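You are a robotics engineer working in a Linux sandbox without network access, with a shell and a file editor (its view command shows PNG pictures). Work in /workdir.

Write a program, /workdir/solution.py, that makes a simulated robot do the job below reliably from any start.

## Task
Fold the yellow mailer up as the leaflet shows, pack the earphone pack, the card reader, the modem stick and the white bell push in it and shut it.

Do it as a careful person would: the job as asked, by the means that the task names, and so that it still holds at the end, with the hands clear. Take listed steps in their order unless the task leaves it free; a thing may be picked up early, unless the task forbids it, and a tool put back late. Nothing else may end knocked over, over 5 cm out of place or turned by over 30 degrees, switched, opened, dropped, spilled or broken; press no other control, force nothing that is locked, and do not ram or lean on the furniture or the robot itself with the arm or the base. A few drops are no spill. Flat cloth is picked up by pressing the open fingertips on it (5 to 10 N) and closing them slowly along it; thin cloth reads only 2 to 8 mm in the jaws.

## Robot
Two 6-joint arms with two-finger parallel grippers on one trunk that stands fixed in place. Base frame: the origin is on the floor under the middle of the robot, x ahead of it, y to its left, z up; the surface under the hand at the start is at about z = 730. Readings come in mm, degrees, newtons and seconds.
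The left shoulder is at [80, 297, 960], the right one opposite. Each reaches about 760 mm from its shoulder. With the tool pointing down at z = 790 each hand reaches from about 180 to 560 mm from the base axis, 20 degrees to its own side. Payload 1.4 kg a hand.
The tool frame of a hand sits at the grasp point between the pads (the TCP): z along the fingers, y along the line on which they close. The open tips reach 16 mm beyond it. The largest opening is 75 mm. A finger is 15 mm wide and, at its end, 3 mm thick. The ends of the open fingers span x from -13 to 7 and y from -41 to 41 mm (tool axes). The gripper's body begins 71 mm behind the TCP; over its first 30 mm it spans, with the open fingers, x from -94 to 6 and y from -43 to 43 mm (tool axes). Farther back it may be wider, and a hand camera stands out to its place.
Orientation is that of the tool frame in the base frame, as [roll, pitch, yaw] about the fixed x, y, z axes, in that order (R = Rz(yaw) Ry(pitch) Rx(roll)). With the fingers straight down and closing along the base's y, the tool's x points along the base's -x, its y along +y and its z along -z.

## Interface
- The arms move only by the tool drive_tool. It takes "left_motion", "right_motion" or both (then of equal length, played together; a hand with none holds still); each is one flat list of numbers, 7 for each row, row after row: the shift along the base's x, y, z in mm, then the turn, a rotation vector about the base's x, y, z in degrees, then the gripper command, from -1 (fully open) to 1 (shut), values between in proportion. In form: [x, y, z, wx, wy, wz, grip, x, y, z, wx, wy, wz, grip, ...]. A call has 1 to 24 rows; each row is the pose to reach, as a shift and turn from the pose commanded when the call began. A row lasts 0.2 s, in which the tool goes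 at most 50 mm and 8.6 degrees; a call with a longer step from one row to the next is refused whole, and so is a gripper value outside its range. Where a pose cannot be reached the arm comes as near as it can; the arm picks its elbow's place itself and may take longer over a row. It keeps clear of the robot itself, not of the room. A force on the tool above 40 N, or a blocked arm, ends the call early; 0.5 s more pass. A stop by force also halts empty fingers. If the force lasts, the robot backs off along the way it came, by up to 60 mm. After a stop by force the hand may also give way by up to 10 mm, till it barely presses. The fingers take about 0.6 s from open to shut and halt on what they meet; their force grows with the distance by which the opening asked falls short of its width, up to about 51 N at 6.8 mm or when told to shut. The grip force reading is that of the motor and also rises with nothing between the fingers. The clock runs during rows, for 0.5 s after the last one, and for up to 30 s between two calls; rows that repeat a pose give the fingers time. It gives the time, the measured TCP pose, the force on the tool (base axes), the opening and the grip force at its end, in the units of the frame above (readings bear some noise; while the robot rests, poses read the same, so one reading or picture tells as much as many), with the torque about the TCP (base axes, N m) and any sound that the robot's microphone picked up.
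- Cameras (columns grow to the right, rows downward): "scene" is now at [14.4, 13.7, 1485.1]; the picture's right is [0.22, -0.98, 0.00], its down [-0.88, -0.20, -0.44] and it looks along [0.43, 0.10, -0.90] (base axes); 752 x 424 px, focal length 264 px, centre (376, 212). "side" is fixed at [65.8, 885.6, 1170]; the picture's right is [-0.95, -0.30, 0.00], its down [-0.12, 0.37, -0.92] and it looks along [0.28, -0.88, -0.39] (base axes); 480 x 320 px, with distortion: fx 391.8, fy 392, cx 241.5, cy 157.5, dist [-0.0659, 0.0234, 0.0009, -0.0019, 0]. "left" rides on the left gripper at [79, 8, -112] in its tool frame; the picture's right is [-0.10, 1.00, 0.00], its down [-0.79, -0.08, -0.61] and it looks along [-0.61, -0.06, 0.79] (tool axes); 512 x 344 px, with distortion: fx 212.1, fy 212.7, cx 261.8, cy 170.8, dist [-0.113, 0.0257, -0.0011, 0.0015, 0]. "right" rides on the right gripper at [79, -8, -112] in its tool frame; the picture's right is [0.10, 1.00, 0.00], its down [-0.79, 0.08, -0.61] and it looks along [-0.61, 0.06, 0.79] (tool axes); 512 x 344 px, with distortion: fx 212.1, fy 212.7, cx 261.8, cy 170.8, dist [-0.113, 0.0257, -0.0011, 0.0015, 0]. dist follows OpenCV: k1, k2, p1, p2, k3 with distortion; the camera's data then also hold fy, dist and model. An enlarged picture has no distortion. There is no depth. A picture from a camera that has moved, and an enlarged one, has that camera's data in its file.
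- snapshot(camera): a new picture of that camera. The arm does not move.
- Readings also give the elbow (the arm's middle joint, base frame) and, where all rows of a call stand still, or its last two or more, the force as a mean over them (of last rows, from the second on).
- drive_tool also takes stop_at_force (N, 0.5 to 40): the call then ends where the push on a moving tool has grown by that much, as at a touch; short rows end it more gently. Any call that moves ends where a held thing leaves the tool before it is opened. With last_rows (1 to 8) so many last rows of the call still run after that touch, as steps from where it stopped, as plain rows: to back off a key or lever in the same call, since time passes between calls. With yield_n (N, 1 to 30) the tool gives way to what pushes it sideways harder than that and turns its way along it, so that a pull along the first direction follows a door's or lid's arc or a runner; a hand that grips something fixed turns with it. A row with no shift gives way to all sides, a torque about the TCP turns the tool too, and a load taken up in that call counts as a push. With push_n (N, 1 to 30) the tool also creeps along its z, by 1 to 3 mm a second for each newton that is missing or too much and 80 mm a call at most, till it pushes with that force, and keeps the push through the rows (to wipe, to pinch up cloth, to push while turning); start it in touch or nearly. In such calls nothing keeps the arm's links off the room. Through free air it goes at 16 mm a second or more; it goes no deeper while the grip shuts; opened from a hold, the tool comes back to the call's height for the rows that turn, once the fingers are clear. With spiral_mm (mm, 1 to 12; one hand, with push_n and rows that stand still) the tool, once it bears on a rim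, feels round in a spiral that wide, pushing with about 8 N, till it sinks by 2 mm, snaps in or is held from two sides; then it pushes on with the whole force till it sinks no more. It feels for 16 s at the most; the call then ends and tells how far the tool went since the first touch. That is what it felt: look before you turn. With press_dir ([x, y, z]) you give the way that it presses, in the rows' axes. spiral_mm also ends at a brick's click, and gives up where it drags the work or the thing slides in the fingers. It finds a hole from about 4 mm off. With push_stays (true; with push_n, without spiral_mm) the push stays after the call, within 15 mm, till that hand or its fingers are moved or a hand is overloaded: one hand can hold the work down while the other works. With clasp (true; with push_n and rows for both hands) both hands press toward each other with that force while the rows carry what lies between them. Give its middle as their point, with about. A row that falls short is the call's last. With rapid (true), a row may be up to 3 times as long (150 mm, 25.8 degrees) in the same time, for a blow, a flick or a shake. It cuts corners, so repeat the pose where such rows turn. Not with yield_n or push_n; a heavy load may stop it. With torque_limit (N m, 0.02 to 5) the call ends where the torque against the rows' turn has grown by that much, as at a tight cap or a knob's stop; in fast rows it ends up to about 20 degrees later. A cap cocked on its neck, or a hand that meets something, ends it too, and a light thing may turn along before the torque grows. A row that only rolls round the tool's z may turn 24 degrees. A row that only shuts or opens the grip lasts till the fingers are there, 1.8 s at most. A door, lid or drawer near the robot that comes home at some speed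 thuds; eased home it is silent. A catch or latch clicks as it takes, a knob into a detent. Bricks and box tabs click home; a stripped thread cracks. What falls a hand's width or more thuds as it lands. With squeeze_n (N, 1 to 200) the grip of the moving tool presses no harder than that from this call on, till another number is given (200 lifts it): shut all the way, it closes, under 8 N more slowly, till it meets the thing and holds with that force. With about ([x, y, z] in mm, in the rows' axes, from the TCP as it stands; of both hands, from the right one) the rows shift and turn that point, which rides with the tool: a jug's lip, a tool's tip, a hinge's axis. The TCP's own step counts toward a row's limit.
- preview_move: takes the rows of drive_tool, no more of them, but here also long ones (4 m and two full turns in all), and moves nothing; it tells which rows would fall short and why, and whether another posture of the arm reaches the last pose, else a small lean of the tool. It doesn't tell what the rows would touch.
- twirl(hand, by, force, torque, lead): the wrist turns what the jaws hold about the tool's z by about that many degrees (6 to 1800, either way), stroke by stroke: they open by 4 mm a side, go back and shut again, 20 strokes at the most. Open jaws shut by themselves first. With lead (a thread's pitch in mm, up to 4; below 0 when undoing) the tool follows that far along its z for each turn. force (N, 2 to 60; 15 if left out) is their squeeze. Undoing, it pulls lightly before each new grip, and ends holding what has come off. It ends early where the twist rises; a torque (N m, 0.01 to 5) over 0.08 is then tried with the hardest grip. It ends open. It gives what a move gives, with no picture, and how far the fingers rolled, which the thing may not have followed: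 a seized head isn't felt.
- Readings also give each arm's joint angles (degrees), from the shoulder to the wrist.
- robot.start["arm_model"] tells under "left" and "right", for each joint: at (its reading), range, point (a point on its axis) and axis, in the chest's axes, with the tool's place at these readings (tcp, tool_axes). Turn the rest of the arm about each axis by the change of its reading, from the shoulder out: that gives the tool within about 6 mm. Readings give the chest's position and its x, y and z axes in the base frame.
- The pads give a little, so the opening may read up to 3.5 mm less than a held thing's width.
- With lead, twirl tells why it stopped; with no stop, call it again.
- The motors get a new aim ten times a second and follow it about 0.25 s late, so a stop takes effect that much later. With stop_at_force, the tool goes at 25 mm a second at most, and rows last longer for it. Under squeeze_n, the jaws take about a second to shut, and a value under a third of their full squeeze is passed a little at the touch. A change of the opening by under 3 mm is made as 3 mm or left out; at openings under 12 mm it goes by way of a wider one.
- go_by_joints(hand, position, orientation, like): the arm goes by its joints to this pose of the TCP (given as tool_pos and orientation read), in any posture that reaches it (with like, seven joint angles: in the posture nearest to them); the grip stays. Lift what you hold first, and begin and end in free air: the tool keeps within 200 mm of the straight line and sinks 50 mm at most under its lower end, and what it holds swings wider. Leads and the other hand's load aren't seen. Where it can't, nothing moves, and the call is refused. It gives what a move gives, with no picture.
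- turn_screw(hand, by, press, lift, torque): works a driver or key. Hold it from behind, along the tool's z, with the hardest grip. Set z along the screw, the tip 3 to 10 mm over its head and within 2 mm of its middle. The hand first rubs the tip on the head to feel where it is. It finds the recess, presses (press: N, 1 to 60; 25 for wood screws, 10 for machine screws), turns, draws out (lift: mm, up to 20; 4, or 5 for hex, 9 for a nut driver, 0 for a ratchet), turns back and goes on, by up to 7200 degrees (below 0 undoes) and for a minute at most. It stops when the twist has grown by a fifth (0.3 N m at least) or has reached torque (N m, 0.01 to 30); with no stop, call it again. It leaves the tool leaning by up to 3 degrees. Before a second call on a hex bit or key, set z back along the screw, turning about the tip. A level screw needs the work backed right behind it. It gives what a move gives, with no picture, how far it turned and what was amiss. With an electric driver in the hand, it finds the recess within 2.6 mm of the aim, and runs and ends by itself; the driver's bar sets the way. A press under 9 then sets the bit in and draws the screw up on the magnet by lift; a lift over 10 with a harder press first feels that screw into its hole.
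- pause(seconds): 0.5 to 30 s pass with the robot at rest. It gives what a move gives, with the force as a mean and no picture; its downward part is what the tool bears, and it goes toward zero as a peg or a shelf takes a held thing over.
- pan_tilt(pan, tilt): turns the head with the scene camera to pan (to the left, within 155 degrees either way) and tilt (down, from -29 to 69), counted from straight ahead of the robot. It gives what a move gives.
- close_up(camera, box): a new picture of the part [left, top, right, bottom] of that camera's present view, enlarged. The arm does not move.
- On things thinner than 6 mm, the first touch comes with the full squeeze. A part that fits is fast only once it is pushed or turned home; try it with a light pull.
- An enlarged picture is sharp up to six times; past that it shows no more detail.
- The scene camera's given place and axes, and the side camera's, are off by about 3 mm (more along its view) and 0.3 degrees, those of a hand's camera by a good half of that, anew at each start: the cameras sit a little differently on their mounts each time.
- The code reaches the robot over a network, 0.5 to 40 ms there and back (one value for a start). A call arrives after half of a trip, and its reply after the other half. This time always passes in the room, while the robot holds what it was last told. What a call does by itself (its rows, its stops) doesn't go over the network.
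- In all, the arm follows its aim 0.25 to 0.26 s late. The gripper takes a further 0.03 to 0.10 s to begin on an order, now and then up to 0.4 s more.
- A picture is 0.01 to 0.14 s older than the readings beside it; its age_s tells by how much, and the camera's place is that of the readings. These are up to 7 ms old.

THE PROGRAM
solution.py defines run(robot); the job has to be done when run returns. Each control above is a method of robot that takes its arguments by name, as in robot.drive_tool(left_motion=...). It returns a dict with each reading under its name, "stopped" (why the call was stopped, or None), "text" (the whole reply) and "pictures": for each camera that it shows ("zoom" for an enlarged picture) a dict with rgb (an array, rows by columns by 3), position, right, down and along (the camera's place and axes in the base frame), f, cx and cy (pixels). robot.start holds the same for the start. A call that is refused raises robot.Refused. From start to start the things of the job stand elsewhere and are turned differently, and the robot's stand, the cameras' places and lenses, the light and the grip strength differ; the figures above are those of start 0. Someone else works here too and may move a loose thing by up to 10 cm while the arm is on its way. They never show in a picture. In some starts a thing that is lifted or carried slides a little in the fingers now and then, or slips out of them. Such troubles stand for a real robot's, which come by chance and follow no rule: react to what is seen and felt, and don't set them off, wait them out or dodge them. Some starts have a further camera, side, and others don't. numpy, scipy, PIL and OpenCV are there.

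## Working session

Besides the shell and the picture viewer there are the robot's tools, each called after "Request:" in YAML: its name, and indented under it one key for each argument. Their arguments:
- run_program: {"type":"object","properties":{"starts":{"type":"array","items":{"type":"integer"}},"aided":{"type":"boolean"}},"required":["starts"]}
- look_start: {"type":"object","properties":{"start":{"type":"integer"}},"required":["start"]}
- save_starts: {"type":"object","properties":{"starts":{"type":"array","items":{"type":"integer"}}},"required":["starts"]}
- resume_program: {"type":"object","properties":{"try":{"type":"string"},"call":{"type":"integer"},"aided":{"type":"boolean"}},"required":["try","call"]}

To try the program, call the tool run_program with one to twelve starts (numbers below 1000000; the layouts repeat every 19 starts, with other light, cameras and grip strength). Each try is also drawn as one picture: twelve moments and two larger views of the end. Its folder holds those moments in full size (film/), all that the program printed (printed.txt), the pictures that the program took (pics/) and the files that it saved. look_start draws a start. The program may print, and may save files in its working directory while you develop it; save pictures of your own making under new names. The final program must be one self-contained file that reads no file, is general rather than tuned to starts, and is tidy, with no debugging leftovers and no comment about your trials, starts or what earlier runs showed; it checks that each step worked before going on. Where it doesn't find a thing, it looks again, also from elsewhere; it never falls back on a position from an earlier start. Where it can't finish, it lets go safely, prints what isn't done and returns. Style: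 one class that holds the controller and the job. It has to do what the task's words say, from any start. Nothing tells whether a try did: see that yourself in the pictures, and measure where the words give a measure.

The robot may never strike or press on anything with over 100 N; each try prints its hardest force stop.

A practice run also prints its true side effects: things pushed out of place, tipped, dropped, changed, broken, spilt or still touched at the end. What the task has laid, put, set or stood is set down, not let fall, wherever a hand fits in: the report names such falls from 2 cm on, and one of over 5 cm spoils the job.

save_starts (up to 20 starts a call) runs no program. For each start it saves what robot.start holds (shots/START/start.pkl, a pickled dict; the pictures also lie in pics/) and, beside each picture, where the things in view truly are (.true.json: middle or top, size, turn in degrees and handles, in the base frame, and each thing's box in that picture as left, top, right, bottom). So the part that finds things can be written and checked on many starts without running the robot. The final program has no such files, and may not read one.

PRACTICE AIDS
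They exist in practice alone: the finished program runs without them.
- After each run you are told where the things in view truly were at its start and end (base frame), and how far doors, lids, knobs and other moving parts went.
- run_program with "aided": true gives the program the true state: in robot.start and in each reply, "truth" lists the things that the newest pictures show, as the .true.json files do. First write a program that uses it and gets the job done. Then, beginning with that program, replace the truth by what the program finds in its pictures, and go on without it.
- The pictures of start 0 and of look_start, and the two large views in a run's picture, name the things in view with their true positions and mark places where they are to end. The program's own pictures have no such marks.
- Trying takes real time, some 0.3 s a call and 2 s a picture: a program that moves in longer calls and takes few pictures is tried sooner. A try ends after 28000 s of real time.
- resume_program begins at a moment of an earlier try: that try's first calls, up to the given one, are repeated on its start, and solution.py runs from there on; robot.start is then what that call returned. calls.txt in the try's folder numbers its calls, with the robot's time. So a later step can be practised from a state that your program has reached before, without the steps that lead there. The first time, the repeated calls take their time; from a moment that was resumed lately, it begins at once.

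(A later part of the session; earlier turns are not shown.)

```bash
cd /workdir && ls && cat mk.sh && wc -l src/*.py dev/*.py && cat src/0_head.py src/1_motion.py
```

```text
cal1.py
cal2.py
clr.py
cmdat.py
d1.py
d2.py
d3.py
dev
kin_check.py
l.sh
lib.py
mk.sh
mkset.py
mont.py
o.sh
old
ortho.py
pics
plate.py
pv.py
rd.py
room.py
runs
set.pkl
shots
sm.py
solution.py
src
start0
stiff.py
summ.py
t1.py
t2.py
ti.py
trk.py
tv.py
util.py
v
zv.py
#!/bin/bash
# mk.sh EXPERIMENT [RUN MARK]
cd /workdir; cat src/*.py dev/h.py dev/$1.py > solution.py
if [ -n "$2" ]; then python3 - $2 $3 $4 <<'P'
import sys,glob,pickle,base64
d=glob.glob('/workdir/runs/'+sys.argv[1]+'*')[0];m=pickle.load(open(d+'/log.pkl','rb'))['marks'][sys.argv[2]]
if len(sys.argv)>3:m['n']=int(sys.argv[3]);m['loose']=1
open('/workdir/solution.py','a').write('RESUME=%r\n'%base64.b64encode(pickle.dumps(m)));print(d.split('/')[-1],m['n'])
P
fi
python3 -c "import solution"
   342 src/0_head.py
   158 src/1_motion.py
   216 src/2_vision.py
   130 src/3_hands.py
   182 src/4_walls.py
   149 src/5_sides.py
   228 src/6_pack.py
    75 src/7_shut.py
    14 src/8_run.py
    86 dev/base.py
    28 dev/e1.py
    13 dev/e2.py
    98 dev/h.py
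     1 dev/res.py
     2 dev/s1.py
     2 dev/s2.py
    11 dev/s3.py
    87 dev/vis.py
     5 dev/x1.py
     7 dev/x2.py
    16 dev/x3.py
    22 dev/x4.py
    15 dev/x5.py
     9 dev/x6.py
    12 dev/x7.py
    46 dev/x8.py
    48 dev/x9.py
    46 dev/xp.py
    10 dev/y1.py
    27 dev/y2.py
    21 dev/y3.py
    12 dev/y4.py
    58 dev/z0.py
    61 dev/z1.py
    84 dev/z2.py
  2321 total
"""Fold the yellow mailer, pack the four things in it and shut it.

Lengths are in mm, angles in degrees, forces in N. The mailer's own frame has its origin on the table
under the middle of the base, x toward the lid and y to the left. Moves are written for the left hand
and mirrored for the right one.
"""
import contextlib
import itertools
import re
from collections import namedtuple

import cv2
import numpy as np
from scipy.spatial.transform import Rotation

LEFT, RIGHT = 'left', 'right'
HANDS = (LEFT, RIGHT)
SIDE = {LEFT: 1, RIGHT: -1}
OTHER = {LEFT: RIGHT, RIGHT: LEFT}
TABLE = 730.0
CARD = 3.0
FULL = 75.0
WORK_POSE = np.array([372.0, 0, 0])
SHUTTING_POSE = np.array([408.0, 0, 0])
OWN_BODY = np.array([[168, 430, 875], [168, -430, 875], [60, -430, 875], [60, 430, 875.0]])
LINK = np.vstack([np.eye(3), -np.eye(3)]) * 55
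GRIPPER = np.array([(x, side * y, z) for side in (1, -1) for x, y, z in
                    ((0, 45, 20), (-98, 70, -45), (10, 70, -45), (-98, 45, -105), (98, 25, -95), (98, 25, -130), (-44, 40, -200))])
# What a pixel shows: no mailer, a face, a cut edge or a step in shading; and the cost of drawing one where another is seen.
BARE, FACE, CUT, STEP, HIDDEN = range(5)
MISMATCH = np.array([[0, 1, 0.5, 1], [1, 0, 0.8, 0.6], [0.8, 0.5, 0, 0.3], [1, 0.1, 0.4, 0]])
DOWN = np.diag([-1.0, 1.0, -1.0])

JOINT_LOW = np.array([-146, -86, 20, -86, 4, -116.0])
JOINT_HIGH = np.array([171, 116, 173, 86, 176, 116.0])
JOINT_HOME = np.array([0, 0, 90, 90, 90, 0.0])
JOINT_POINTS = np.array([[60, 0, 919.1], [80, 0, 960], [80, 0, 1224], [325, 0, 1284], [364.5, 0, 1210], [325, 0, 1174.7]])
STIFFNESS = np.array([80, 75, 80, 20, 20, 20.0])
STICTION = np.array([0.24, 0.74, 0.57, 0.48, 0.44, 0.48])
ARM_PRIOR = np.array([3] * 6 + [6, 6, 3] + [2.5] * 3 + [0.5, 0.5, 0.7])

# A fingertip's place: point, the tool's rotation, opening, the tip's shift along the jaws, push.
Aim = namedtuple('Aim', 'point rotation opening shift force')
Panel = namedtuple('Panel', 'parent hinge axis outline')
# A fold: a point on the crease, and the way that the flap points at 0 and at 90 degrees.
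Fold = namedtuple('Fold', 'point outward up')
# A thing's length, width and height; the middle of its near side in the box; the hand's tilt from the lid and its lean.
Thing = namedtuple('Thing', 'size place tilt lean')
Sighting = namedtuple('Sighting', 'score x y yaw size')
X, Y, Z = np.eye(3)

THINGS = {'modem stick': Thing((78, 28, 16), (26, 43), -20, 14), 'white bell push': Thing((70, 30, 18), (24, -43), -20, 22),
          'card reader': Thing((58, 36, 16), (-22, 38), -4, 16), 'earphone pack': Thing((60, 40, 17), (-24, -38), -4, 11)}
CELL = 2.0
PLAN = np.arange(40, 880, CELL), np.arange(-700, 700, CELL)
PLAN_HEIGHT = 10


def rot(vector):
    return cv2.Rodrigues(np.radians(np.array(vector, float)))[0]


def rx(angle):
    return rot([angle, 0, 0])


def ry(angle):
    return rot([0, angle, 0])


def rz(angle):
    return rot([0, 0, angle])


def rotvec(matrix):
    return np.degrees(Rotation.from_matrix(matrix).as_rotvec())


def sin(angle):
    return np.sin(np.radians(angle))


def cos(angle):
    return np.cos(np.radians(angle))


def unit(vector):
    return vector / max(np.linalg.norm(vector), 1e-6)


def between(a, b, part):
    """The aim that lies this part of the way from one aim to another."""
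    turn = rot(part * rotvec(b.rotation @ a.rotation.T)) @ a.rotation
    return Aim(*[u + part * (v - u) for u, v in zip(a, b)])._replace(rotation=turn)


def chain(hand, joints):
    """The tool's place and rotation, and a point on each joint's axis and that axis."""
    side = SIDE[hand]
    homes = JOINT_POINTS + [0, 300 * side, 0]
    directions = np.array([[0, 0, -side], [0, 1, 0], [0, 1, 0], [0, 1, 0], [side, 0, 0], [0, 0, side]], float)
    turn, shift, points, axes = np.eye(3), np.zeros(3), [], []
    for home, direction, angle in zip(homes, directions, joints - JOINT_HOME):
        points.append(turn @ home + shift)
        axes.append(turn @ direction)
        step = rot(direction * angle)
        shift = shift + turn @ (home - step @ home)
        turn = turn @ step
    return turn @ [281, 300 * side, 1043.7] + shift, turn @ DOWN, np.array(points), np.array(axes)


def inverse(hand, point, rotation, tip, joints):
    """Joint angles near the given ones that bring a tip of the tool to a point. At a joint's limit the tool leans."""
    for _ in range(40):
        at, turn, points, axes = chain(hand, joints)
        at = at + turn @ tip
        miss = np.r_[point - at, 25 * np.radians(rotvec(rotation @ turn.T))]
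        jacobian = np.vstack([np.cross(axes, at - points).T, 25 * axes.T])
        for _ in range(2):
            step = np.degrees(np.linalg.solve(jacobian.T @ jacobian + 4 * np.eye(6), jacobian.T @ miss))
            jacobian[:, np.where(step < 0, joints <= JOINT_LOW, joints >= JOINT_HIGH)] = 0
        if np.abs(step).max() < 0.005:
            break
        joints = np.clip(joints + step * min(1, 15 / np.abs(step).max()), JOINT_LOW, JOINT_HIGH)
    return joints


def arm_errors(hand, joints, camera=False):
    """How joint offsets, a shifted base, a shifted camera and a tilted base displace and turn the tool or its camera."""
    at, turn, points, axes = chain(hand, joints)
    shift = np.hstack([np.radians(np.cross(axes, at - points).T), np.eye(3), camera * turn,
                       np.radians(np.cross(np.eye(3), at - points[0]).T)])
    return np.vstack([shift, np.hstack([axes.T, np.zeros((3, 6)), np.eye(3)])])


def mailer_panels():
    """The flat blank as a tree of hinged panels."""
    def mirrored(outline):
        return [(x, -y) for x, y in reversed(outline)]

    def both(outline):
        return outline + mirrored(outline)

    panels = {
        'base': Panel(None, (0, 0), (1, 0), both([(-61.5, 98.2), (61.5, 98.2)])),
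        'front': Panel('base', (-61.5, 0), (0, 1), both(
            [(-113.5, 2), (-115, 5.6), (-118.6, 9.2), (-124.3, 11), (-124.3, 95.3), (-61.5, 95.3)])),
        'back': Panel('base', (61.5, 0), (0, -1), both([(61.5, 95.3), (124.5, 95.3)])),
        'lid': Panel('back', (124.5, 0), (0, -1), both([(124.5, 87.7), (243.5, 87.7)])),
        'flap': Panel('lid', (243.5, 0), (0, -1), both(
            [(243.5, 82.3), (279, 82.3), (287.5, 80.5), (294.5, 76), (299, 69), (300.8, 60.5)])),
    }
    for hand, side in SIDE.items():
        for name, parent, y, outline in (
                ('front ear', 'front', 95.3,
                 [(-122.3, 95.3), (-120.3, 127), (-106.5, 152.3), (-69, 152.3), (-64.3, 148), (-64.3, 95.3)]),
                ('back ear', 'back', 95.3,
                 [(64.5, 95.3), (64.5, 148), (69, 152.3), (106.5, 152.3), (120.5, 127), (122.3, 95.3)]),
                ('wing', 'lid', 87.7, [(127, 87.7), (128.7, 96), (132.8, 105), (140, 114), (152, 125), (165, 133.5),
                                       (178, 140.7), (218.8, 140.7), (237.4, 87.7)]),
                ('outer', 'base', 98.2,
                 [(-61.5, 98.2), (-63.2, 104), (-63.2, 161.5), (63.2, 161.5), (63.2, 104), (61.5, 98.2)]),
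                ('top', hand + ' outer', 161.5, [(-58.8, 161.5), (-58.6, 168.3), (58.6, 168.3), (58.8, 161.5)]),
                ('inner', hand + ' top', 168.3, [(-58.6, 168.3), (-55.7, 229), (55.7, 229), (58.6, 168.3)])):
            panels[f'{hand} {name}'] = Panel(parent, (0, y * side), (side, 0), outline if side > 0 else mirrored(outline))
    return {name: panel._replace(outline=np.array(panel.outline, float)) for name, panel in panels.items()}


PANELS = mailer_panels()


def panel_frames(pose, angles):
    """For each panel the rotation and shift that take the flat blank's points to the base frame."""
    frames = {'base': (rz(pose[2]), np.array([pose[0], pose[1], TABLE + CARD / 2]))}
    for name, panel in PANELS.items():
        if panel.parent:
            turn, shift = frames[panel.parent]
            fold, hinge = rot(np.r_[panel.axis, 0] * angles.get(name, 0)), np.r_[panel.hinge, 0]
            frames[name] = turn @ fold, shift + turn @ (hinge - fold @ hinge)
    return frames


def on_flap(fold, angle, radius, gap=0.0):
    """A point on a turned flap's outer face or a gap off it, and the ways along the flap and into the fold."""
    along = cos(angle) * fold.outward + sin(angle) * fold.up
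    inward = cos(angle) * fold.up - sin(angle) * fold.outward
    return fold.point + radius * along - (CARD / 2 + gap) * inward, along, inward


SIDE_FOLD = Fold(np.array([0, 98.2, CARD / 2]), Y, Z)


def wall_fold(end, y):
    """The front (-1) or back (1) wall's fold."""
    return Fold(np.array([61.5 * end, y, CARD / 2]), end * X, Z)


def base_fold(y):
    """The back crease, with the base as the part that turns."""
    return wall_fold(1, y)._replace(outward=-X)


def lid_fold(y):
    return Fold(np.array([61.5, y, 64.5]), Z, -X)


def flap_fold(lid, y):
    return Fold(*on_flap(lid_fold(y), lid, 119, -CARD / 2))


def ear_fold(end, wall, height):
    point, _, inward = on_flap(wall_fold(end, 95.3), wall, height, -CARD / 2)
    return Fold(point, Y, inward)


def wing_fold(lid, height):
    point, _, inward = on_flap(lid_fold(87.7), lid, height, -CARD / 2)
    return Fold(point, Y, inward)


def inside(outline, points):
    a, b, x, y = outline, np.roll(outline, -1, 0), points[..., :1], points[..., 1:2]
    with np.errstate(all='ignore'):
        crossing = a[:, 0] + (y - a[:, 1]) * (b[:, 0] - a[:, 0]) / (b[:, 1] - a[:, 1])
        return (((a[:, 1] > y) != (b[:, 1] > y)) & (x < crossing)).sum(-1) % 2 == 1


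def rim(outline, step):
    """Points along an outline, each with its outward direction."""
    after = np.roll(outline, -1, 0)
    sense = np.sign(np.sum(outline[:, 0] * after[:, 1] - outline[:, 1] * after[:, 0]))
    rows = []
    for a, b in zip(outline, after):
        length = np.linalg.norm(b - a)
        count, (x, y) = int(round(length / step)), sense * (b - a) / length
        rows += [np.r_[a + (b - a) * (i + 0.5) / count, y, -x] for i in range(count)]
    return np.array(rows)


def blank_rim(step):
    """The same for the outer edge of the whole flat blank, without the tabs."""
    rows = np.vstack([rim(panel.outline, step) for panel in PANELS.values()])
    for reach in (1.5, 5.5):
        rows = rows[~np.any([inside(p.outline, rows[:, :2] + reach * rows[:, 2:]) for p in PANELS.values()], 0)]
    return rows[~((np.abs(rows[:, 1]) > 228) & (np.abs(np.abs(rows[:, 0]) - 32) < 14))]


def project(picture, points):
    offset = points - picture['position']
    depth = offset @ picture['along']
    depth = np.where(depth > 5, depth, np.nan)
    x, y = offset @ picture['right'] / depth, offset @ picture['down'] / depth
    if picture.get('dist') is not None:
        k1, k2, p1, p2, k3 = picture['dist']
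        r = x * x + y * y
        gain = 1 + k1 * r + k2 * r * r + k3 * r ** 3
        x, y = x * gain + 2 * p1 * x * y + p2 * (r + 2 * x * x), y * gain + p1 * (r + 2 * y * y) + 2 * p2 * x * y
    return np.stack([picture['cx'] + picture['f'] * x, picture['cy'] + picture.get('fy', picture['f']) * y], -1) - 0.5


def displaced(picture, change, about):
    """The picture with its camera shifted by change[:3] and turned by change[3:] about a point."""
    turn = rot(change[3:])
    axes = {key: turn @ picture[key] for key in ('right', 'down', 'along')}
    return {**picture, **axes, 'position': about + change[:3] + turn @ (picture['position'] - about)}


def sample(image, pixels):
    pixels = np.nan_to_num(pixels, nan=-9).astype(np.float32)
    return cv2.remap(image, pixels[..., 0], pixels[..., 1], cv2.INTER_LINEAR,
                     borderMode=cv2.BORDER_CONSTANT, borderValue=(np.nan,) * 4)


def side_states(hand):
    """How a side may be at rest: from flat, over sprung back by more or less, to latched."""
    states = [dict(zip((f'{hand} outer', f'{hand} top', f'{hand} inner'), angles)) for angles in
              ((0, 0, 0), (18, 0, 0), (40, 0, 0), (50, 20, 5), (52, 22, 52), (51, 41, 67), (90, 88, 92))]
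    return states[:-1] + [states[-1] | dict.fromkeys(('front', 'back', f'{hand} front ear', f'{hand} back ear'), 90)]


def cut_edges(name):
    """Which sides of a panel's outline are cut, not creased."""
    outline = PANELS[name].outline
    middles = (outline + np.roll(outline, -1, 0)) / 2
    creases = [panel for other, panel in PANELS.items() if panel.parent and name in (other, panel.parent)]
    return np.all([np.abs((middles - panel.hinge) @ panel.axis[::-1]) > 0.1 for panel in creases], 0)


CUTS = {name: cut_edges(name) for name in PANELS}
LAYERS = sorted(PANELS, key=lambda name: 'base outer front back lid flap ear top inner wing'.index(name.split()[-1]))


def drawing(picture, pose, angles):
    """What each pixel would show of the mailer. Panels seen from inside go first, in the order of their layers."""
    frames, faces = panel_frames(pose, angles), []
    for layer, name in enumerate(LAYERS):
        turn, shift = frames[name]
        facing = np.sign((picture['position'] - shift) @ turn[:, 2])
        outline = PANELS[name].outline @ turn[:, :2].T + shift
        faces.append((-facing, facing * layer, name, outline[:, None] + np.outer([facing, -facing], CARD / 2 * turn[:, 2])))
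    faces.sort()
    pixels = (16 * project(picture, np.vstack([face[-1] for face in faces]))).astype(np.int32)
    kinds = np.full(picture['rgb'].shape[:2], BARE, np.uint8)
    for *_, name, corners in faces:
        ends, pixels = pixels[:len(corners)], pixels[len(corners):]
        cv2.fillPoly(kinds, list(np.hstack([ends, np.vstack([ends[1:], ends[:1]])[:, ::-1]])[CUTS[name]]), CUT, shift=4)
        cv2.fillPoly(kinds, [ends[:, 0].copy()], FACE, shift=4)
        cv2.polylines(kinds, [ends[:, 0].copy()], True, STEP, shift=4)
    return kinds


def misfit(picture, pose, angles):
    """Roughly the number of pixels that speak against this state of the mailer."""
    return np.sum(MISMATCH * cv2.calcHist([drawing(picture, pose, angles), picture['kinds']], [0, 1], None, [4, 4], [0, 4, 0, 4]))


def corners_of(thing):
    box = np.array(list(itertools.product((-0.5, 0.5), (-0.5, 0.5), (0, 1)))) * thing.size
    return box @ rz(thing.yaw).T + [thing.x, thing.y, TABLE]


def on_plan(camera, points):
    """The outline that these points cover in the view from above, in sixteenths of a cell."""
    rays = points - camera
    spots = camera + rays * (TABLE + PLAN_HEIGHT - camera[2]) / rays[:, 2:]
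    return cv2.convexHull(np.int32(16 * (spots[:, 1::-1] - [PLAN[1][0], PLAN[0][0]]) / CELL))


def clearance(aim, points):
    """Roughly how far the nearest of the points is from the fingers, the gripper's body, its camera and the wrist."""
    x, y, z = ((points - aim.point) @ aim.rotation).T
    out = np.abs(y) - aim.opening / 2
    parts = ([z, -z - 62, x - 7, 0.6 * z - 0.8 * x - 6, -out, out - 3 + 0.37 * z],
             [z + 62, -z - 140, x - 7, -x - 94, out - 28], [z + 113, -z - 143, x - 94, -x, np.abs(y) - 22],
             [z + 145, np.hypot(x + 44, y) - 75])
    return min(np.max(part, 0).min() for part in parts)


class Unfinished(Exception):
    """A step that did not work."""


class MailerJob:
    def __init__(self, robot):
        self.robot = robot
        self.now = robot.start
        self.pose = np.zeros(3)
        self.angles = {name: 0.0 for name, panel in PANELS.items() if panel.parent}
        self.things = {}
        self.scene = None
        self.scene_error = np.zeros(6)
        self.arm = {hand: np.zeros(len(ARM_PRIOR)) for hand in HANDS}
        self.aims, self.ordered, self.joints, self.slack = {}, {}, {}, {}
        self.adrift = set()
        self.carrying = False
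        self.clicks = 0
        self.room = 595.0
        for hand in HANDS:
            self.take_reading(hand)

    # ------------------------------------------------------------------ moving the arms

    def call(self, control, **arguments):
        try:
            reply = getattr(self.robot, control)(**arguments)
        except self.robot.Refused as refusal:
            self.break_off(str(refusal))
        if 'left_tool_pos' in reply:
            self.now = reply
        self.clicks += str(reply.get('heard')).count('click')
        return reply

    def read_joints(self, hand):
        return np.delete(self.now[hand + '_joint angles'], 2)

    def read_tool(self, hand):
        turn = Rotation.from_euler('xyz', self.now[hand + '_orientation'], degrees=True).as_matrix()
        return np.array(self.now[hand + '_tool_pos'], float), turn

    def true_tool(self, hand):
        place, turn = self.read_tool(hand)
        error = arm_errors(hand, self.read_joints(hand)) @ self.arm[hand]
        return place + error[:3], rot(error[3:]) @ turn

    def take_reading(self, hand):
        """Go on from where the hand is, as the robot does after a stop."""
        place, turn = self.true_tool(hand)
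        opening = self.aims[hand].opening if hand in self.aims else FULL
        self.aims[hand] = Aim(place + turn @ [-1, 0, 16], turn, opening, 0, np.zeros(3))
        self.ordered[hand] = self.read_tool(hand)
        self.joints[hand] = self.read_joints(hand)
        self.slack[hand] = np.zeros(6)

    def break_off(self, reason):
        self.adrift.update(HANDS)
        self.carrying = False
        for hand in HANDS:
            self.take_reading(hand)
        raise Unfinished(reason)

    def aim(self, hand, point, angles, opening=0, finger=0, force=(0, 0, 0), pose=None, tilt=np.eye(3)):
        """A fingertip's place in the mailer's frame, or in the frame of another pose on the table.

        angles: the yaw, the tilt of the jaws' line and the tilt about that line. At yaw 0 the jaws close
        along y and finger 1 is the outer one; at yaw -90 they close along x and finger 1 is the far one.
        """
        pose = self.pose if pose is None else pose
        mirror = np.diag([1, SIDE[hand], 1])
        frame = rz(pose[2]) @ mirror
        turn = frame @ tilt @ rz(angles[0]) @ rx(-angles[1]) @ ry(-angles[2]) @ DOWN @ mirror
        return Aim(frame @ point + [pose[0], pose[1], TABLE], turn, opening, SIDE[hand] * finger * opening / 2, frame @ force)

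    def tip(self, hand, finger=0):
        """Where that fingertip is now, in the same terms."""
        place, turn = self.true_tool(hand)
        point = place + turn @ [-1, SIDE[hand] * finger * self.now[hand + '_opening'] / 2, 16]
        return rz(-self.pose[2]) @ (point - [self.pose[0], self.pose[1], TABLE]) * [1, SIDE[hand], 1]

    def miss(self, hand):
        """The way from where the aimed fingertip is to where it should be."""
        place, turn = self.true_tool(hand)
        return self.aims[hand].point - place - turn @ [-1, self.aims[hand].shift, 16]

    def order(self, hand, aim):
        """The pose to command so that the soft, sticking arm really comes to the aim and pushes as asked."""
        tip = np.array([-1, aim.shift, 16])
        error = arm_errors(hand, self.joints[hand]) @ self.arm[hand]
        rotation = rot(-error[3:]) @ aim.rotation
        joints = inverse(hand, aim.point - error[:3] + (rotation - aim.rotation) @ tip, rotation, tip, self.joints[hand])
        at, turn, points, axes = chain(hand, joints)
        joints = joints + np.degrees(np.cross(axes, at + turn @ tip - points) @ aim.force / 1000 / STIFFNESS)
        self.slack[hand] = np.clip(self.slack[hand] + (joints - self.joints[hand]) / 0.2, -1, 1)
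        self.joints[hand] = joints = np.clip(joints, JOINT_LOW, JOINT_HIGH)
        return chain(hand, joints + self.slack[hand] * STICTION)[:2]

    def move(self, paths, speed=1.0, wait=0, **options):
        """Take each hand through its aims, the hands in step with each other."""
        paths = {hand: [path] if isinstance(path, Aim) else path for hand, path in paths.items()}
        rows = {hand: [] for hand in paths}
        for index in range(max(len(path) for path in paths.values())):
            legs = {hand: (self.aims[hand], path[min(index, len(path) - 1)]) for hand, path in paths.items()}
            count = int(np.ceil(max(max(np.linalg.norm(b.point - a.point) / 30, np.linalg.norm(b.force - a.force) / 8,
                                        np.linalg.norm(rotvec(b.rotation @ a.rotation.T)) / 6, 0.01)
                                    for a, b in legs.values()) / speed))
            for hand, (a, b) in legs.items():
                for part in np.linspace(0, 1, count + 1)[1:]:
                    aim = between(a, b, part)
                    rows[hand].append((*self.order(hand, aim), np.clip(aim.opening, 0, FULL)))
                self.aims[hand] = b
        self.drive({hand: path + path[-1:] * wait for hand, path in rows.items()}, **options)

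    def eased(self, rows, scale):
        """The rows with more put in where a step would be too long for one."""
        eased = {hand: [(*self.ordered[hand], None)] for hand in rows}
        for row in zip(*rows.values()):
            ways = [(path, at - path[-1][0], rotvec(to @ path[-1][1].T), opening)
                    for path, (at, to, opening) in zip(eased.values(), row)]
            count = int(max(max(np.linalg.norm(shift) / 46, np.linalg.norm(turn) / 7.5) for _, shift, turn, _ in ways) / scale) + 1
            for path, shift, turn, opening in ways:
                place, rotation, _ = path[-1]
                path += [(place + part * shift, rot(part * turn) @ rotation, opening) for part in np.linspace(0, 1, count + 1)[1:]]
        return {hand: path[1:] for hand, path in eased.items()}

    def drive(self, rows, **options):
        """Play rows of commanded poses. Card that springs out of the jaws is no reason to leave off."""
        resumed, rapid = 0, 'push_n' not in options
        while any(rows.values()):
            rows, motions = self.eased(rows, 3 if rapid else 1), {}
            turned = [max(np.linalg.norm(rotvec(to @ self.ordered[hand][1].T)) for hand, (_, to, _) in zip(rows, row))
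                      for row in zip(*rows.values())]
            played = next((index for index, angle in enumerate(turned[:24]) if angle > 120), 24)
            for hand, path in rows.items():
                place, turn = self.ordered[hand]
                motions[hand + '_motion'] = [float(value) for at, to, opening in path[:played]
                                             for value in (*(at - place), *rotvec(to @ turn.T), 1 - 2 * opening / FULL)]
                self.ordered[hand] = path[:played][-1][:2]
            reply = self.call('drive_tool', **motions, rapid=rapid, **options)
            stop = reply['stopped'] or any('out of reach' in key for key in reply) and 'a pose was out of reach'
            if stop:
                self.adrift.update(HANDS)
                if 'left the tool' not in stop or self.carrying or resumed > 3:
                    self.break_off(stop)
                count, row = max(map(len, rows.values())), re.search(r'row (\d+)', stop)
                rows = {hand: rows.get(hand, [(*self.ordered[hand], self.aims[hand].opening)] * count) for hand in HANDS}
                self.ordered = {hand: self.read_tool(hand) for hand in HANDS}
                played, resumed = min(int(row[1]), count) - 1 if row else 0, resumed + 1
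            rows = {hand: path[played:] for hand, path in rows.items()}

    def parked(self, hand):
        return self.aim(hand, (300, 400, 170), (0, 0, 10), FULL, pose=np.zeros(3))

    def rest_exactly(self, hand):
        """Park by an absolute move, which also settles what the robot takes as its commanded pose."""
        aim = self.parked(hand)
        place, turn = self.order(hand, aim)
        self.call('go_by_joints', hand=hand, position=place.tolist(),
                  orientation=Rotation.from_matrix(turn).as_euler('xyz', degrees=True).tolist())
        self.aims[hand], self.ordered[hand] = aim, (place, turn)
        self.adrift.discard(hand)
```

```bash
cd /workdir && cat src/2_vision.py src/3_hands.py
```

```text
    # ------------------------------------------------------------------ seeing

    @staticmethod
    def with_colours(picture):
        picture = {key: np.array(value) if isinstance(value, list) else value for key, value in picture.items()}
        smooth = cv2.GaussianBlur(picture['rgb'].astype(np.float32), (0, 0), 0.7)
        yellow = (smooth[..., 0] + smooth[..., 1]) / 2 - smooth[..., 2]
        return {**picture, 'smooth': smooth, 'yellow': yellow, 'chroma': yellow / (smooth.mean(2) + 12), 'value': smooth.max(2)}

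    def snapshot(self, camera):
        return self.with_colours(self.call('snapshot', camera=camera)['pictures'][camera])

    def trued(self, camera):
        """A picture with its camera where it has been found to be."""
        picture = self.snapshot(camera)
        if camera not in HANDS:
            return displaced(picture, self.scene_error, picture['position'])
        error = arm_errors(camera, self.read_joints(camera), camera=True) @ self.arm[camera]
        return displaced(picture, error, self.read_tool(camera)[0])

    def enlarged(self, points):
        """A close picture from the head of the part of the table that holds these points."""
        pixels = project(self.scene, points)
        size = np.array(self.scene['rgb'].shape[1::-1])
        half = size * min(0.5, np.max(np.ptp(pixels, axis=0) / 2 / size))
        middle = np.clip((pixels.min(0) + pixels.max(0)) / 2, half, size - half)
        box = np.r_[middle - half, middle + half].round().astype(int).tolist()
        picture = self.with_colours(self.call('close_up', camera='scene', box=box)['pictures']['zoom'])
        return displaced(picture, self.scene_error, picture['position'])

    @staticmethod
    def from_above(picture, layer, xs, ys, height):
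        grid = np.stack([*np.meshgrid(xs, ys, indexing='ij'), np.full((len(xs), len(ys)), TABLE + height)], -1)
        return sample(picture[layer], project(picture, grid))

    def find_blank(self, picture):
        """The flat blank's rough pose, by matching its shape with what is yellow."""
        cell, half = 5.0, 66
        xs, ys = np.arange(-250, 1000, cell), np.arange(-700, 700, cell)
        chroma, value = (np.nan_to_num(self.from_above(picture, layer, xs, ys, CARD)) for layer in ('chroma', 'value'))
        seen = np.where((chroma > 0.42) & (value > 90), 1, np.where(value > 70, -1, -0.2)).astype(np.float32)
        found = []
        for yaw in range(-90, 91, 3):
            shape = np.zeros((2 * half + 1,) * 2, np.uint8)
            for panel in PANELS.values():
                corners = panel.outline @ rz(yaw)[:2, :2].T / cell + half
                cv2.fillPoly(shape, [(corners[:, ::-1] * 16).astype(np.int32)], 1, shift=4)
            template = 2 * shape.astype(np.float32) - cv2.dilate(shape, np.ones((9, 9), np.uint8))
            _, score, _, (column, row) = cv2.minMaxLoc(cv2.matchTemplate(seen, template, cv2.TM_CCORR))
            found.append((score / shape.sum(), xs[row + half], ys[column + half], yaw))
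        score, *pose = max(found)
        return np.array(pose) if score > 0.5 else None

    @staticmethod
    def yellow_edges(picture, pixels, normals, reach):
        """How far along each normal the yellow ends, and whether it does."""
        steps = np.arange(-reach - 3, reach + 3.01, 0.5)
        lines = pixels[:, None] + steps[None, :, None] * normals[:, None]
        yellow, chroma, value = (sample(picture[layer], lines) for layer in ('yellow', 'chroma', 'value'))
        slope, steps = np.nan_to_num(yellow[:, 5:-7] - yellow[:, 7:-5]), steps[6:-6]
        border = (chroma[:, :-12] > 0.42) & (chroma[:, 12:] < 0.25) & (value[:, 12:] > 0.35 * value[:, :-12])
        score = np.where(border, slope, 0) * np.exp(-0.5 * (steps / (reach + 1)) ** 2)
        best, rows = score.argmax(1), np.arange(len(pixels))
        found = (score[rows, best] > 8) & (best > 0) & (best < len(steps) - 1)
        best = np.clip(best, 1, len(steps) - 2)
        before, peak, after = (slope[rows, best + k] for k in (-1, 0, 1))
        fine = np.clip((before - after) / 2 / np.minimum(before - 2 * peak + after, -1e-6), -1, 1)
        return steps[best] + fine / 2, found

    def fit_flat(self, picture, model, spread, reaches):
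        """Fit the flat blank's edge. model(x) gives the camera and the pose; returns x, its information, the points met."""
        edge = blank_rim(5)
        points, outward = np.c_[edge[:, :2], np.full(len(edge), CARD)], np.c_[edge[:, 2:], np.zeros(len(edge))]

        def pixels(x, shift=0):
            camera, pose = model(x)
            return project(camera, (points + shift) @ rz(pose[2]).T + [pose[0], pose[1], TABLE])

        x, prior = np.zeros(len(spread)), np.diag(np.array(spread, float) ** -2)
        for reach in reaches:
            at = pixels(x)
            normals = (pixels(x, np.cross([0, 0, 1], outward)) - at)[:, ::-1] * [1, -1]
            normals *= (np.sign(np.sum((pixels(x, outward) - at) * normals, 1)) / np.linalg.norm(normals, axis=1))[:, None]
            gaps, found = self.yellow_edges(picture, at, normals, reach)
            jacobian = np.stack([np.sum((pixels(x + 0.05 * e) - at) * normals, 1) / 0.05 for e in np.eye(len(x))], 1)[found]
            gaps, step = gaps[found], np.zeros(len(x))
            for _ in range(6):
                weights = 1 / (1 + ((gaps - jacobian @ step) / (0.2 * reach + 0.2)) ** 2) / (0.25 * reach + 0.5) ** 2
                information = jacobian.T @ (jacobian * weights[:, None]) + prior
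                step = np.linalg.solve(information, jacobian.T @ (weights * gaps) - prior @ x)
            x = x + step
        return x, information, int(np.sum(np.abs(gaps - jacobian @ step) < 1))

    def survey(self):
        """Find the flat blank and make it the mark that the head camera is trued by."""
        for pan, tilt in ((0, 62), (15, 55), (-15, 55)):
            self.call('pan_tilt', pan=pan, tilt=tilt)
            self.scene, self.scene_error = self.snapshot('scene'), np.zeros(6)
            rough = self.find_blank(self.scene)
            if rough is None:
                continue
            edge = blank_rim(20)
            picture = self.enlarged(np.c_[edge[:, :2] + 30 * edge[:, 2:], np.zeros(len(edge))] @ rz(rough[2]).T
                                    + [rough[0], rough[1], TABLE])
            x, _, met = self.fit_flat(picture, lambda x: (displaced(picture, x[3:], picture['position']), rough + x[:3]),
                                      [30, 30, 10, 3, 3, 4, 0.4, 0.4, 0.4], (16, 10, 6, 4, 2, 2))
            if met > 120:
                self.pose, self.scene_error = rough + x[:3], x[3:]
                return
        raise Unfinished('the mailer was not found')

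    def calibrate(self):
        """Learn from the hand cameras' views of the flat blank where the hands really are."""
        views = [((330, 50, 60), (-90, 0, 35)), ((400, 90, 60), (0, 10, 30)), ((440, 70, 90), (-70, 10, 20)),
                 ((350, 60, 70), (-30, -10, 0)), ((300, 230, 70), (-50, 0, 10)), ((380, 200, 70), (-15, 45, 30)),
                 ((470, 220, 80), (-100, -10, 25)), ((290, 210, 90), (-5, 12, 0))]
        seen = {hand: [] for hand in HANDS}
        middle = np.array([0, self.pose[1] / 2, 0])
        for index in range(len(views)):
            self.move({hand: self.aim(hand, *views[(index + 4 * (hand == RIGHT)) % len(views)], FULL, pose=middle)
                       for hand in HANDS}, speed=2, wait=1)
            for hand in HANDS:
                picture, joints, place = self.snapshot(hand), self.read_joints(hand), self.read_tool(hand)[0]
                errors = arm_errors(hand, joints, camera=True)
                guess = errors @ self.arm[hand]
                x, information, met = self.fit_flat(picture, lambda x: (displaced(picture, guess + x, place), self.pose),
                                                    [15] * 3 + [5] * 3, (30, 20, 12, 8, 5, 3, 2, 2))
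                self.note('view', hand, index, guess + x, x, met)
                if met > 50:
                    noise = 0.3 * np.linalg.inv(information) + np.diag([1.0] * 3 + [0.25] * 3) ** 2
                    seen[hand].append((errors, guess + x, np.linalg.inv(noise)))
                    self.arm[hand] = self.fit_arm(seen[hand])
        for hand in HANDS:
            if len(seen[hand]) < 4:
                raise Unfinished(f'the {hand} hand camera does not show the mailer')

    @staticmethod
    def fit_arm(views):
        weights = np.ones(len(views))
        for _ in range(5):
            normal = sum(k * a.T @ w @ a for k, (a, y, w) in zip(weights, views)) + np.diag(ARM_PRIOR ** -2.0)
            fit = np.linalg.solve(normal, sum(k * a.T @ w @ y for k, (a, y, w) in zip(weights, views)))
            weights = [1 / (1 + (y - a @ fit) @ w @ (y - a @ fit) / 30) for a, y, w in views]
        return fit

    @staticmethod
    def with_kinds(picture):
        """Sort the pixels by what they show of the mailer."""
        red, green, _ = np.moveaxis(picture['smooth'], 2, 0)
        face = (picture['chroma'] > 0.6) & (green > 0.55 * red)
        step = cv2.morphologyEx(np.log(picture['value'] + 20), cv2.MORPH_GRADIENT, np.ones((3, 3))) > 0.13
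        dull = (picture['chroma'] > -0.03) | (picture['value'] < 45)
        near = cv2.dilate(face.astype(np.uint8), np.ones((9, 9))) > 0
        kinds = np.select([face & step, face, dull & near], [STEP, FACE, CUT], BARE).astype(np.uint8)
        cv2.fillPoly(kinds, [project(picture, OWN_BODY).astype(np.int32)], HIDDEN)
        return {**picture, 'kinds': kinds}

    def fit_mailer(self, picture):
        """The pose and fold angles that explain the picture best, and the part of the mailer that is not seen there.

        What is hidden stays as expected.
        """
        expected = {**dict(zip(('x', 'y', 'yaw'), self.pose)), **self.angles}

        def cost(state):
            surprise = sum(np.log1p(((state[name] - angle) / 6) ** 2) for name, angle in self.angles.items())
            return misfit(picture, (state['x'], state['y'], state['yaw']), state) + 15 * surprise

        def jump(state, changes):
            return min([state] + [state | change for change in changes], key=cost)

        def descend(state, ways, steps):
            least = cost(state)
            for step, way, sign in itertools.product(steps, ways, (1, -1)):
                while True:
                    tried = state | {name: state[name] + sign * step * part for name, part in way.items()}
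                    if tried['lid'] > 93 or (value := cost(tried)) >= least:
                        break
                    state, least = tried, value
            return state

        def loose(state):
            folded = [hand for hand in HANDS if state[f'{hand} outer'] > 30]
            sprung = [f'{hand} {part}' for hand in folded for part in ('outer', 'inner') if state[f'{hand} outer'] < 80]
            ears = [f'{hand} {wall} ear' for hand in HANDS for wall in ('front', 'back') if hand not in folded]
            return ['lid', 'flap', 'left wing', 'right wing'] if not sprung + ears else ['back', 'front', 'lid', *sprung, *ears]

        state, shifts = expected, [{'x': 1}, {'y': 1}, {'yaw': 0.5}]
        for steps in ((24, 12, 6, 3), (4, 2), (2, 1, 0.5)):
            state = descend(state, shifts, steps)
            for hand in HANDS:
                if expected[f'{hand} top']:
                    state = jump(state, side_states(hand))
            for name in loose(state):
                if not name.endswith(('outer', 'inner')):
                    state = jump(state, [{name: angle} for angle in range(0, 94 if name == 'lid' else 106, 3)])
            if 'flap' in loose(state):
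                state = jump(state, [{'lid': lid, 'flap': flap} for lid in range(0, 91, 6) for flap in range(-40, 91, 10)])
                trades = [{'lid': 1, 'flap': 2}, {'lid': 1, 'flap': -2}, {'x': 1, 'lid': 0.5}]
            else:
                trades = [{'back': 1, 'lid': -1.4}, {'x': 1, 'front': -1, 'back': 0.3}]
            state = descend(state, shifts + [{name: 1} for name in loose(state)] + trades, steps[-3:])
        pose = np.array([state.pop(name) for name in ('x', 'y', 'yaw')])
        return pose, state, np.mean(picture['kinds'][drawing(picture, pose, state) == FACE] == BARE)

    def look(self):
        """See how the mailer lies and how far each of its flaps is folded."""
        for margin in (55, 160, 55):
            corners = np.vstack([PANELS[name].outline @ turn[:, :2].T + shift
                                 for name, (turn, shift) in panel_frames(self.pose, self.angles).items()])
            picture = self.enlarged(np.vstack([corners + margin * (X + Y), corners - margin * (X + Y)]))
            pose, self.angles, doubt = self.fit_mailer(self.with_kinds(picture))
            moved, self.pose = np.linalg.norm(pose - self.pose), pose
            self.note('look', picture, doubt)
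            if moved < 50 and doubt < 0.25:
                return
    # ------------------------------------------------------------------ ways of handling card

    @staticmethod
    def raised(aim, height):
        return aim._replace(point=aim.point + height * Z, force=np.zeros(3))

    @staticmethod
    def backed_off(aim, distance):
        return aim._replace(point=aim.point - distance * aim.rotation[:, 2], force=np.zeros(3))

    @staticmethod
    def above(aim, distance):
        """Backed off along the fingers, but no nearer to the robot's own body."""
        way = np.maximum(-distance * aim.rotation[:, 2], [0, -np.inf, 0])
        return aim._replace(point=aim.point + way, force=np.zeros(3))

    def standing_on(self, aim):
        """The aim raised so that the lowest corner of the fingertips, not their middle, comes to its height."""
        return self.raised(aim, 6.5 * abs(aim.rotation[2, 0]) + (aim.opening / 2 + 3) * abs(aim.rotation[2, 1]))

    def settle(self, *hands, within=3, most=5):
        """Lean harder toward the aims until the fingertips have got there, as seen from above."""
        given = {hand: self.aims[hand].force for hand in hands}
        for _ in range(4):
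            misses = {hand: self.miss(hand) * [1, 1, 0] for hand in hands}
            if max(np.linalg.norm(miss) for miss in misses.values()) < within:
                break
            self.move({hand: self.aims[hand]._replace(
                force=np.clip(self.aims[hand].force + 0.25 * miss, given[hand] - most, given[hand] + most))
                for hand, miss in misses.items()}, speed=0.3)

    def press(self, aims, push):
        """Come down gently and press toward the table."""
        self.move({hand: [self.above(aim, 110), self.above(aim, 30), self.raised(aim, 10)]
                   for hand, aim in aims.items()}, speed=2)
        self.move({hand: self.raised(aim, -2) for hand, aim in aims.items()}, speed=0.2)
        self.move({hand: aim._replace(force=-push * Z) for hand, aim in aims.items()}, speed=0.6)

    def hold(self, hand, x, y, angles, opening=0):
        self.press({hand: self.standing_on(self.aim(hand, (x, y, CARD), angles, opening))}, 19)
        self.st(hand, 'hold')

    def braced(self, hand, path, holding):
        """Paths for both hands: one works, and the other pushes back from where it holds the mailer."""
        return {hand: path, OTHER[hand]: [holding._replace(force=holding.force - 0.75 * aim.force * [1, 1, 0]) for aim in path]}

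    def let_go(self, *hands):
        aims = {hand: self.aims[hand] for hand in hands}
        self.move({hand: [aim._replace(force=aim.force * part) for part in (0.5, 0.2)]
                   + [self.raised(aim, 6), self.above(aim, 30), self.above(aim, 110)] for hand, aim in aims.items()})

    def shut_on_card(self, hand, aim):
        self.move({hand: aim._replace(opening=0)}, wait=4)
        if self.now[hand + '_opening'] < 1:
            raise Unfinished('the fingers closed beside the card')

    def pinch(self, hand, aim):
        """Come along a wall from its free edge and take it by its faces."""
        aim = aim._replace(opening=36)
        self.move({hand: [self.above(aim, 130), self.backed_off(aim, 55)]}, speed=2)
        self.move({hand: aim})
        self.shut_on_card(hand, aim)

    def unpinch(self, hand):
        aim = self.raised(self.aims[hand], 0)
        self.move({hand: aim}, speed=0.5)
        self.move({hand: aim._replace(opening=30)}, wait=2)
        self.move({hand: [self.backed_off(self.aims[hand], 50), self.above(self.aims[hand], 100)]})

    def crease(self, hand, fold, keys, push, opening=0, finger=0):
        """Fold a flap right over with a fingertip, keep it there until the crease has set, and let it come back.

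        keys: rows of the fold's angle, the fingertip's distance from the crease and the hand's three angles.
        """
        keys = np.array(keys, float)

        def aim(angle, lead=(0, 0)):
            radius, *angles = (np.interp(angle, keys[:, 0], column) for column in keys.T[1:])
            point, along, inward = on_flap(fold, angle, radius)
            return self.aim(hand, point, angles, opening, finger, lead[0] * along + lead[1] * inward)

        first, last = keys[[0, -1], 0]
        self.move({hand: [self.above(aim(first), 110), self.above(aim(first), 40)]}, speed=2)
        self.move({hand: aim(first)})
        lead, wanted, reached = np.array([0, push], float), first + 25, [-180] * 3
        for _ in range(16):
            self.move({hand: aim(wanted, lead)}, speed=0.7)
            out, up = np.array([fold.outward, fold.up]) @ (self.tip(hand, finger) - fold.point)
            radius = np.hypot(out, up)
            angle = (np.degrees(np.arctan2(up, out) + CARD / 2 / radius) + 90) % 360 - 90
            if angle > last - 3 or angle < reached[-3] + 4:
                break
            reached.append(angle)
            miss = np.array([np.interp(wanted, keys[:, 0], keys[:, 1]) - radius, radius * np.radians(wanted - angle)])
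            lead, wanted = np.clip(lead + 0.12 * miss, [-3, 0], [3, 2 * push + 2]), min(angle + 20, last + 2)
        self.st(hand, 'creased %.0f r%.0f %s' % (angle, radius, lead), finger)
        self.call('pause', seconds=6)
        self.move({hand: [aim(back) for back in np.linspace(angle, angle / 2 - 8, 6)]}, speed=0.8)
        self.move({hand: self.backed_off(self.aims[hand], 100)}, speed=1.5)

    def park(self, *hands):
        self.move({hand: self.parked(hand) for hand in hands}, speed=2)
        for hand in self.adrift.intersection(hands):
            self.rest_exactly(hand)

    def clear_hands(self):
        """Let go of the mailer wherever the hands are, and take them away."""
        for hand in sorted(HANDS, key=lambda hand: -self.true_tool(hand)[0][2]):
            aim = self.aims[hand]
            aim = aim._replace(opening=max(aim.opening, 24))
            for path in ([self.raised(aim, 2)] * 3 + [self.above(aim, 45)], self.raised(self.above(aim, 70), 60)):
                with contextlib.suppress(Unfinished):
                    self.move({hand: path}, squeeze_n=200)
        self.park(*HANDS)

    def until(self, done, step, what, tries=3):
        """Do a step, and do it again if the camera does not show that it has worked."""
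        for _ in range(tries):
            if done():
                return
            try:
                step()
                self.park(*HANDS)
            except Unfinished as trouble:
                print(f'{what}: {trouble}')
                self.clear_hands()
            self.look()
        if not done():
            raise Unfinished(f'{what} did not work')
```

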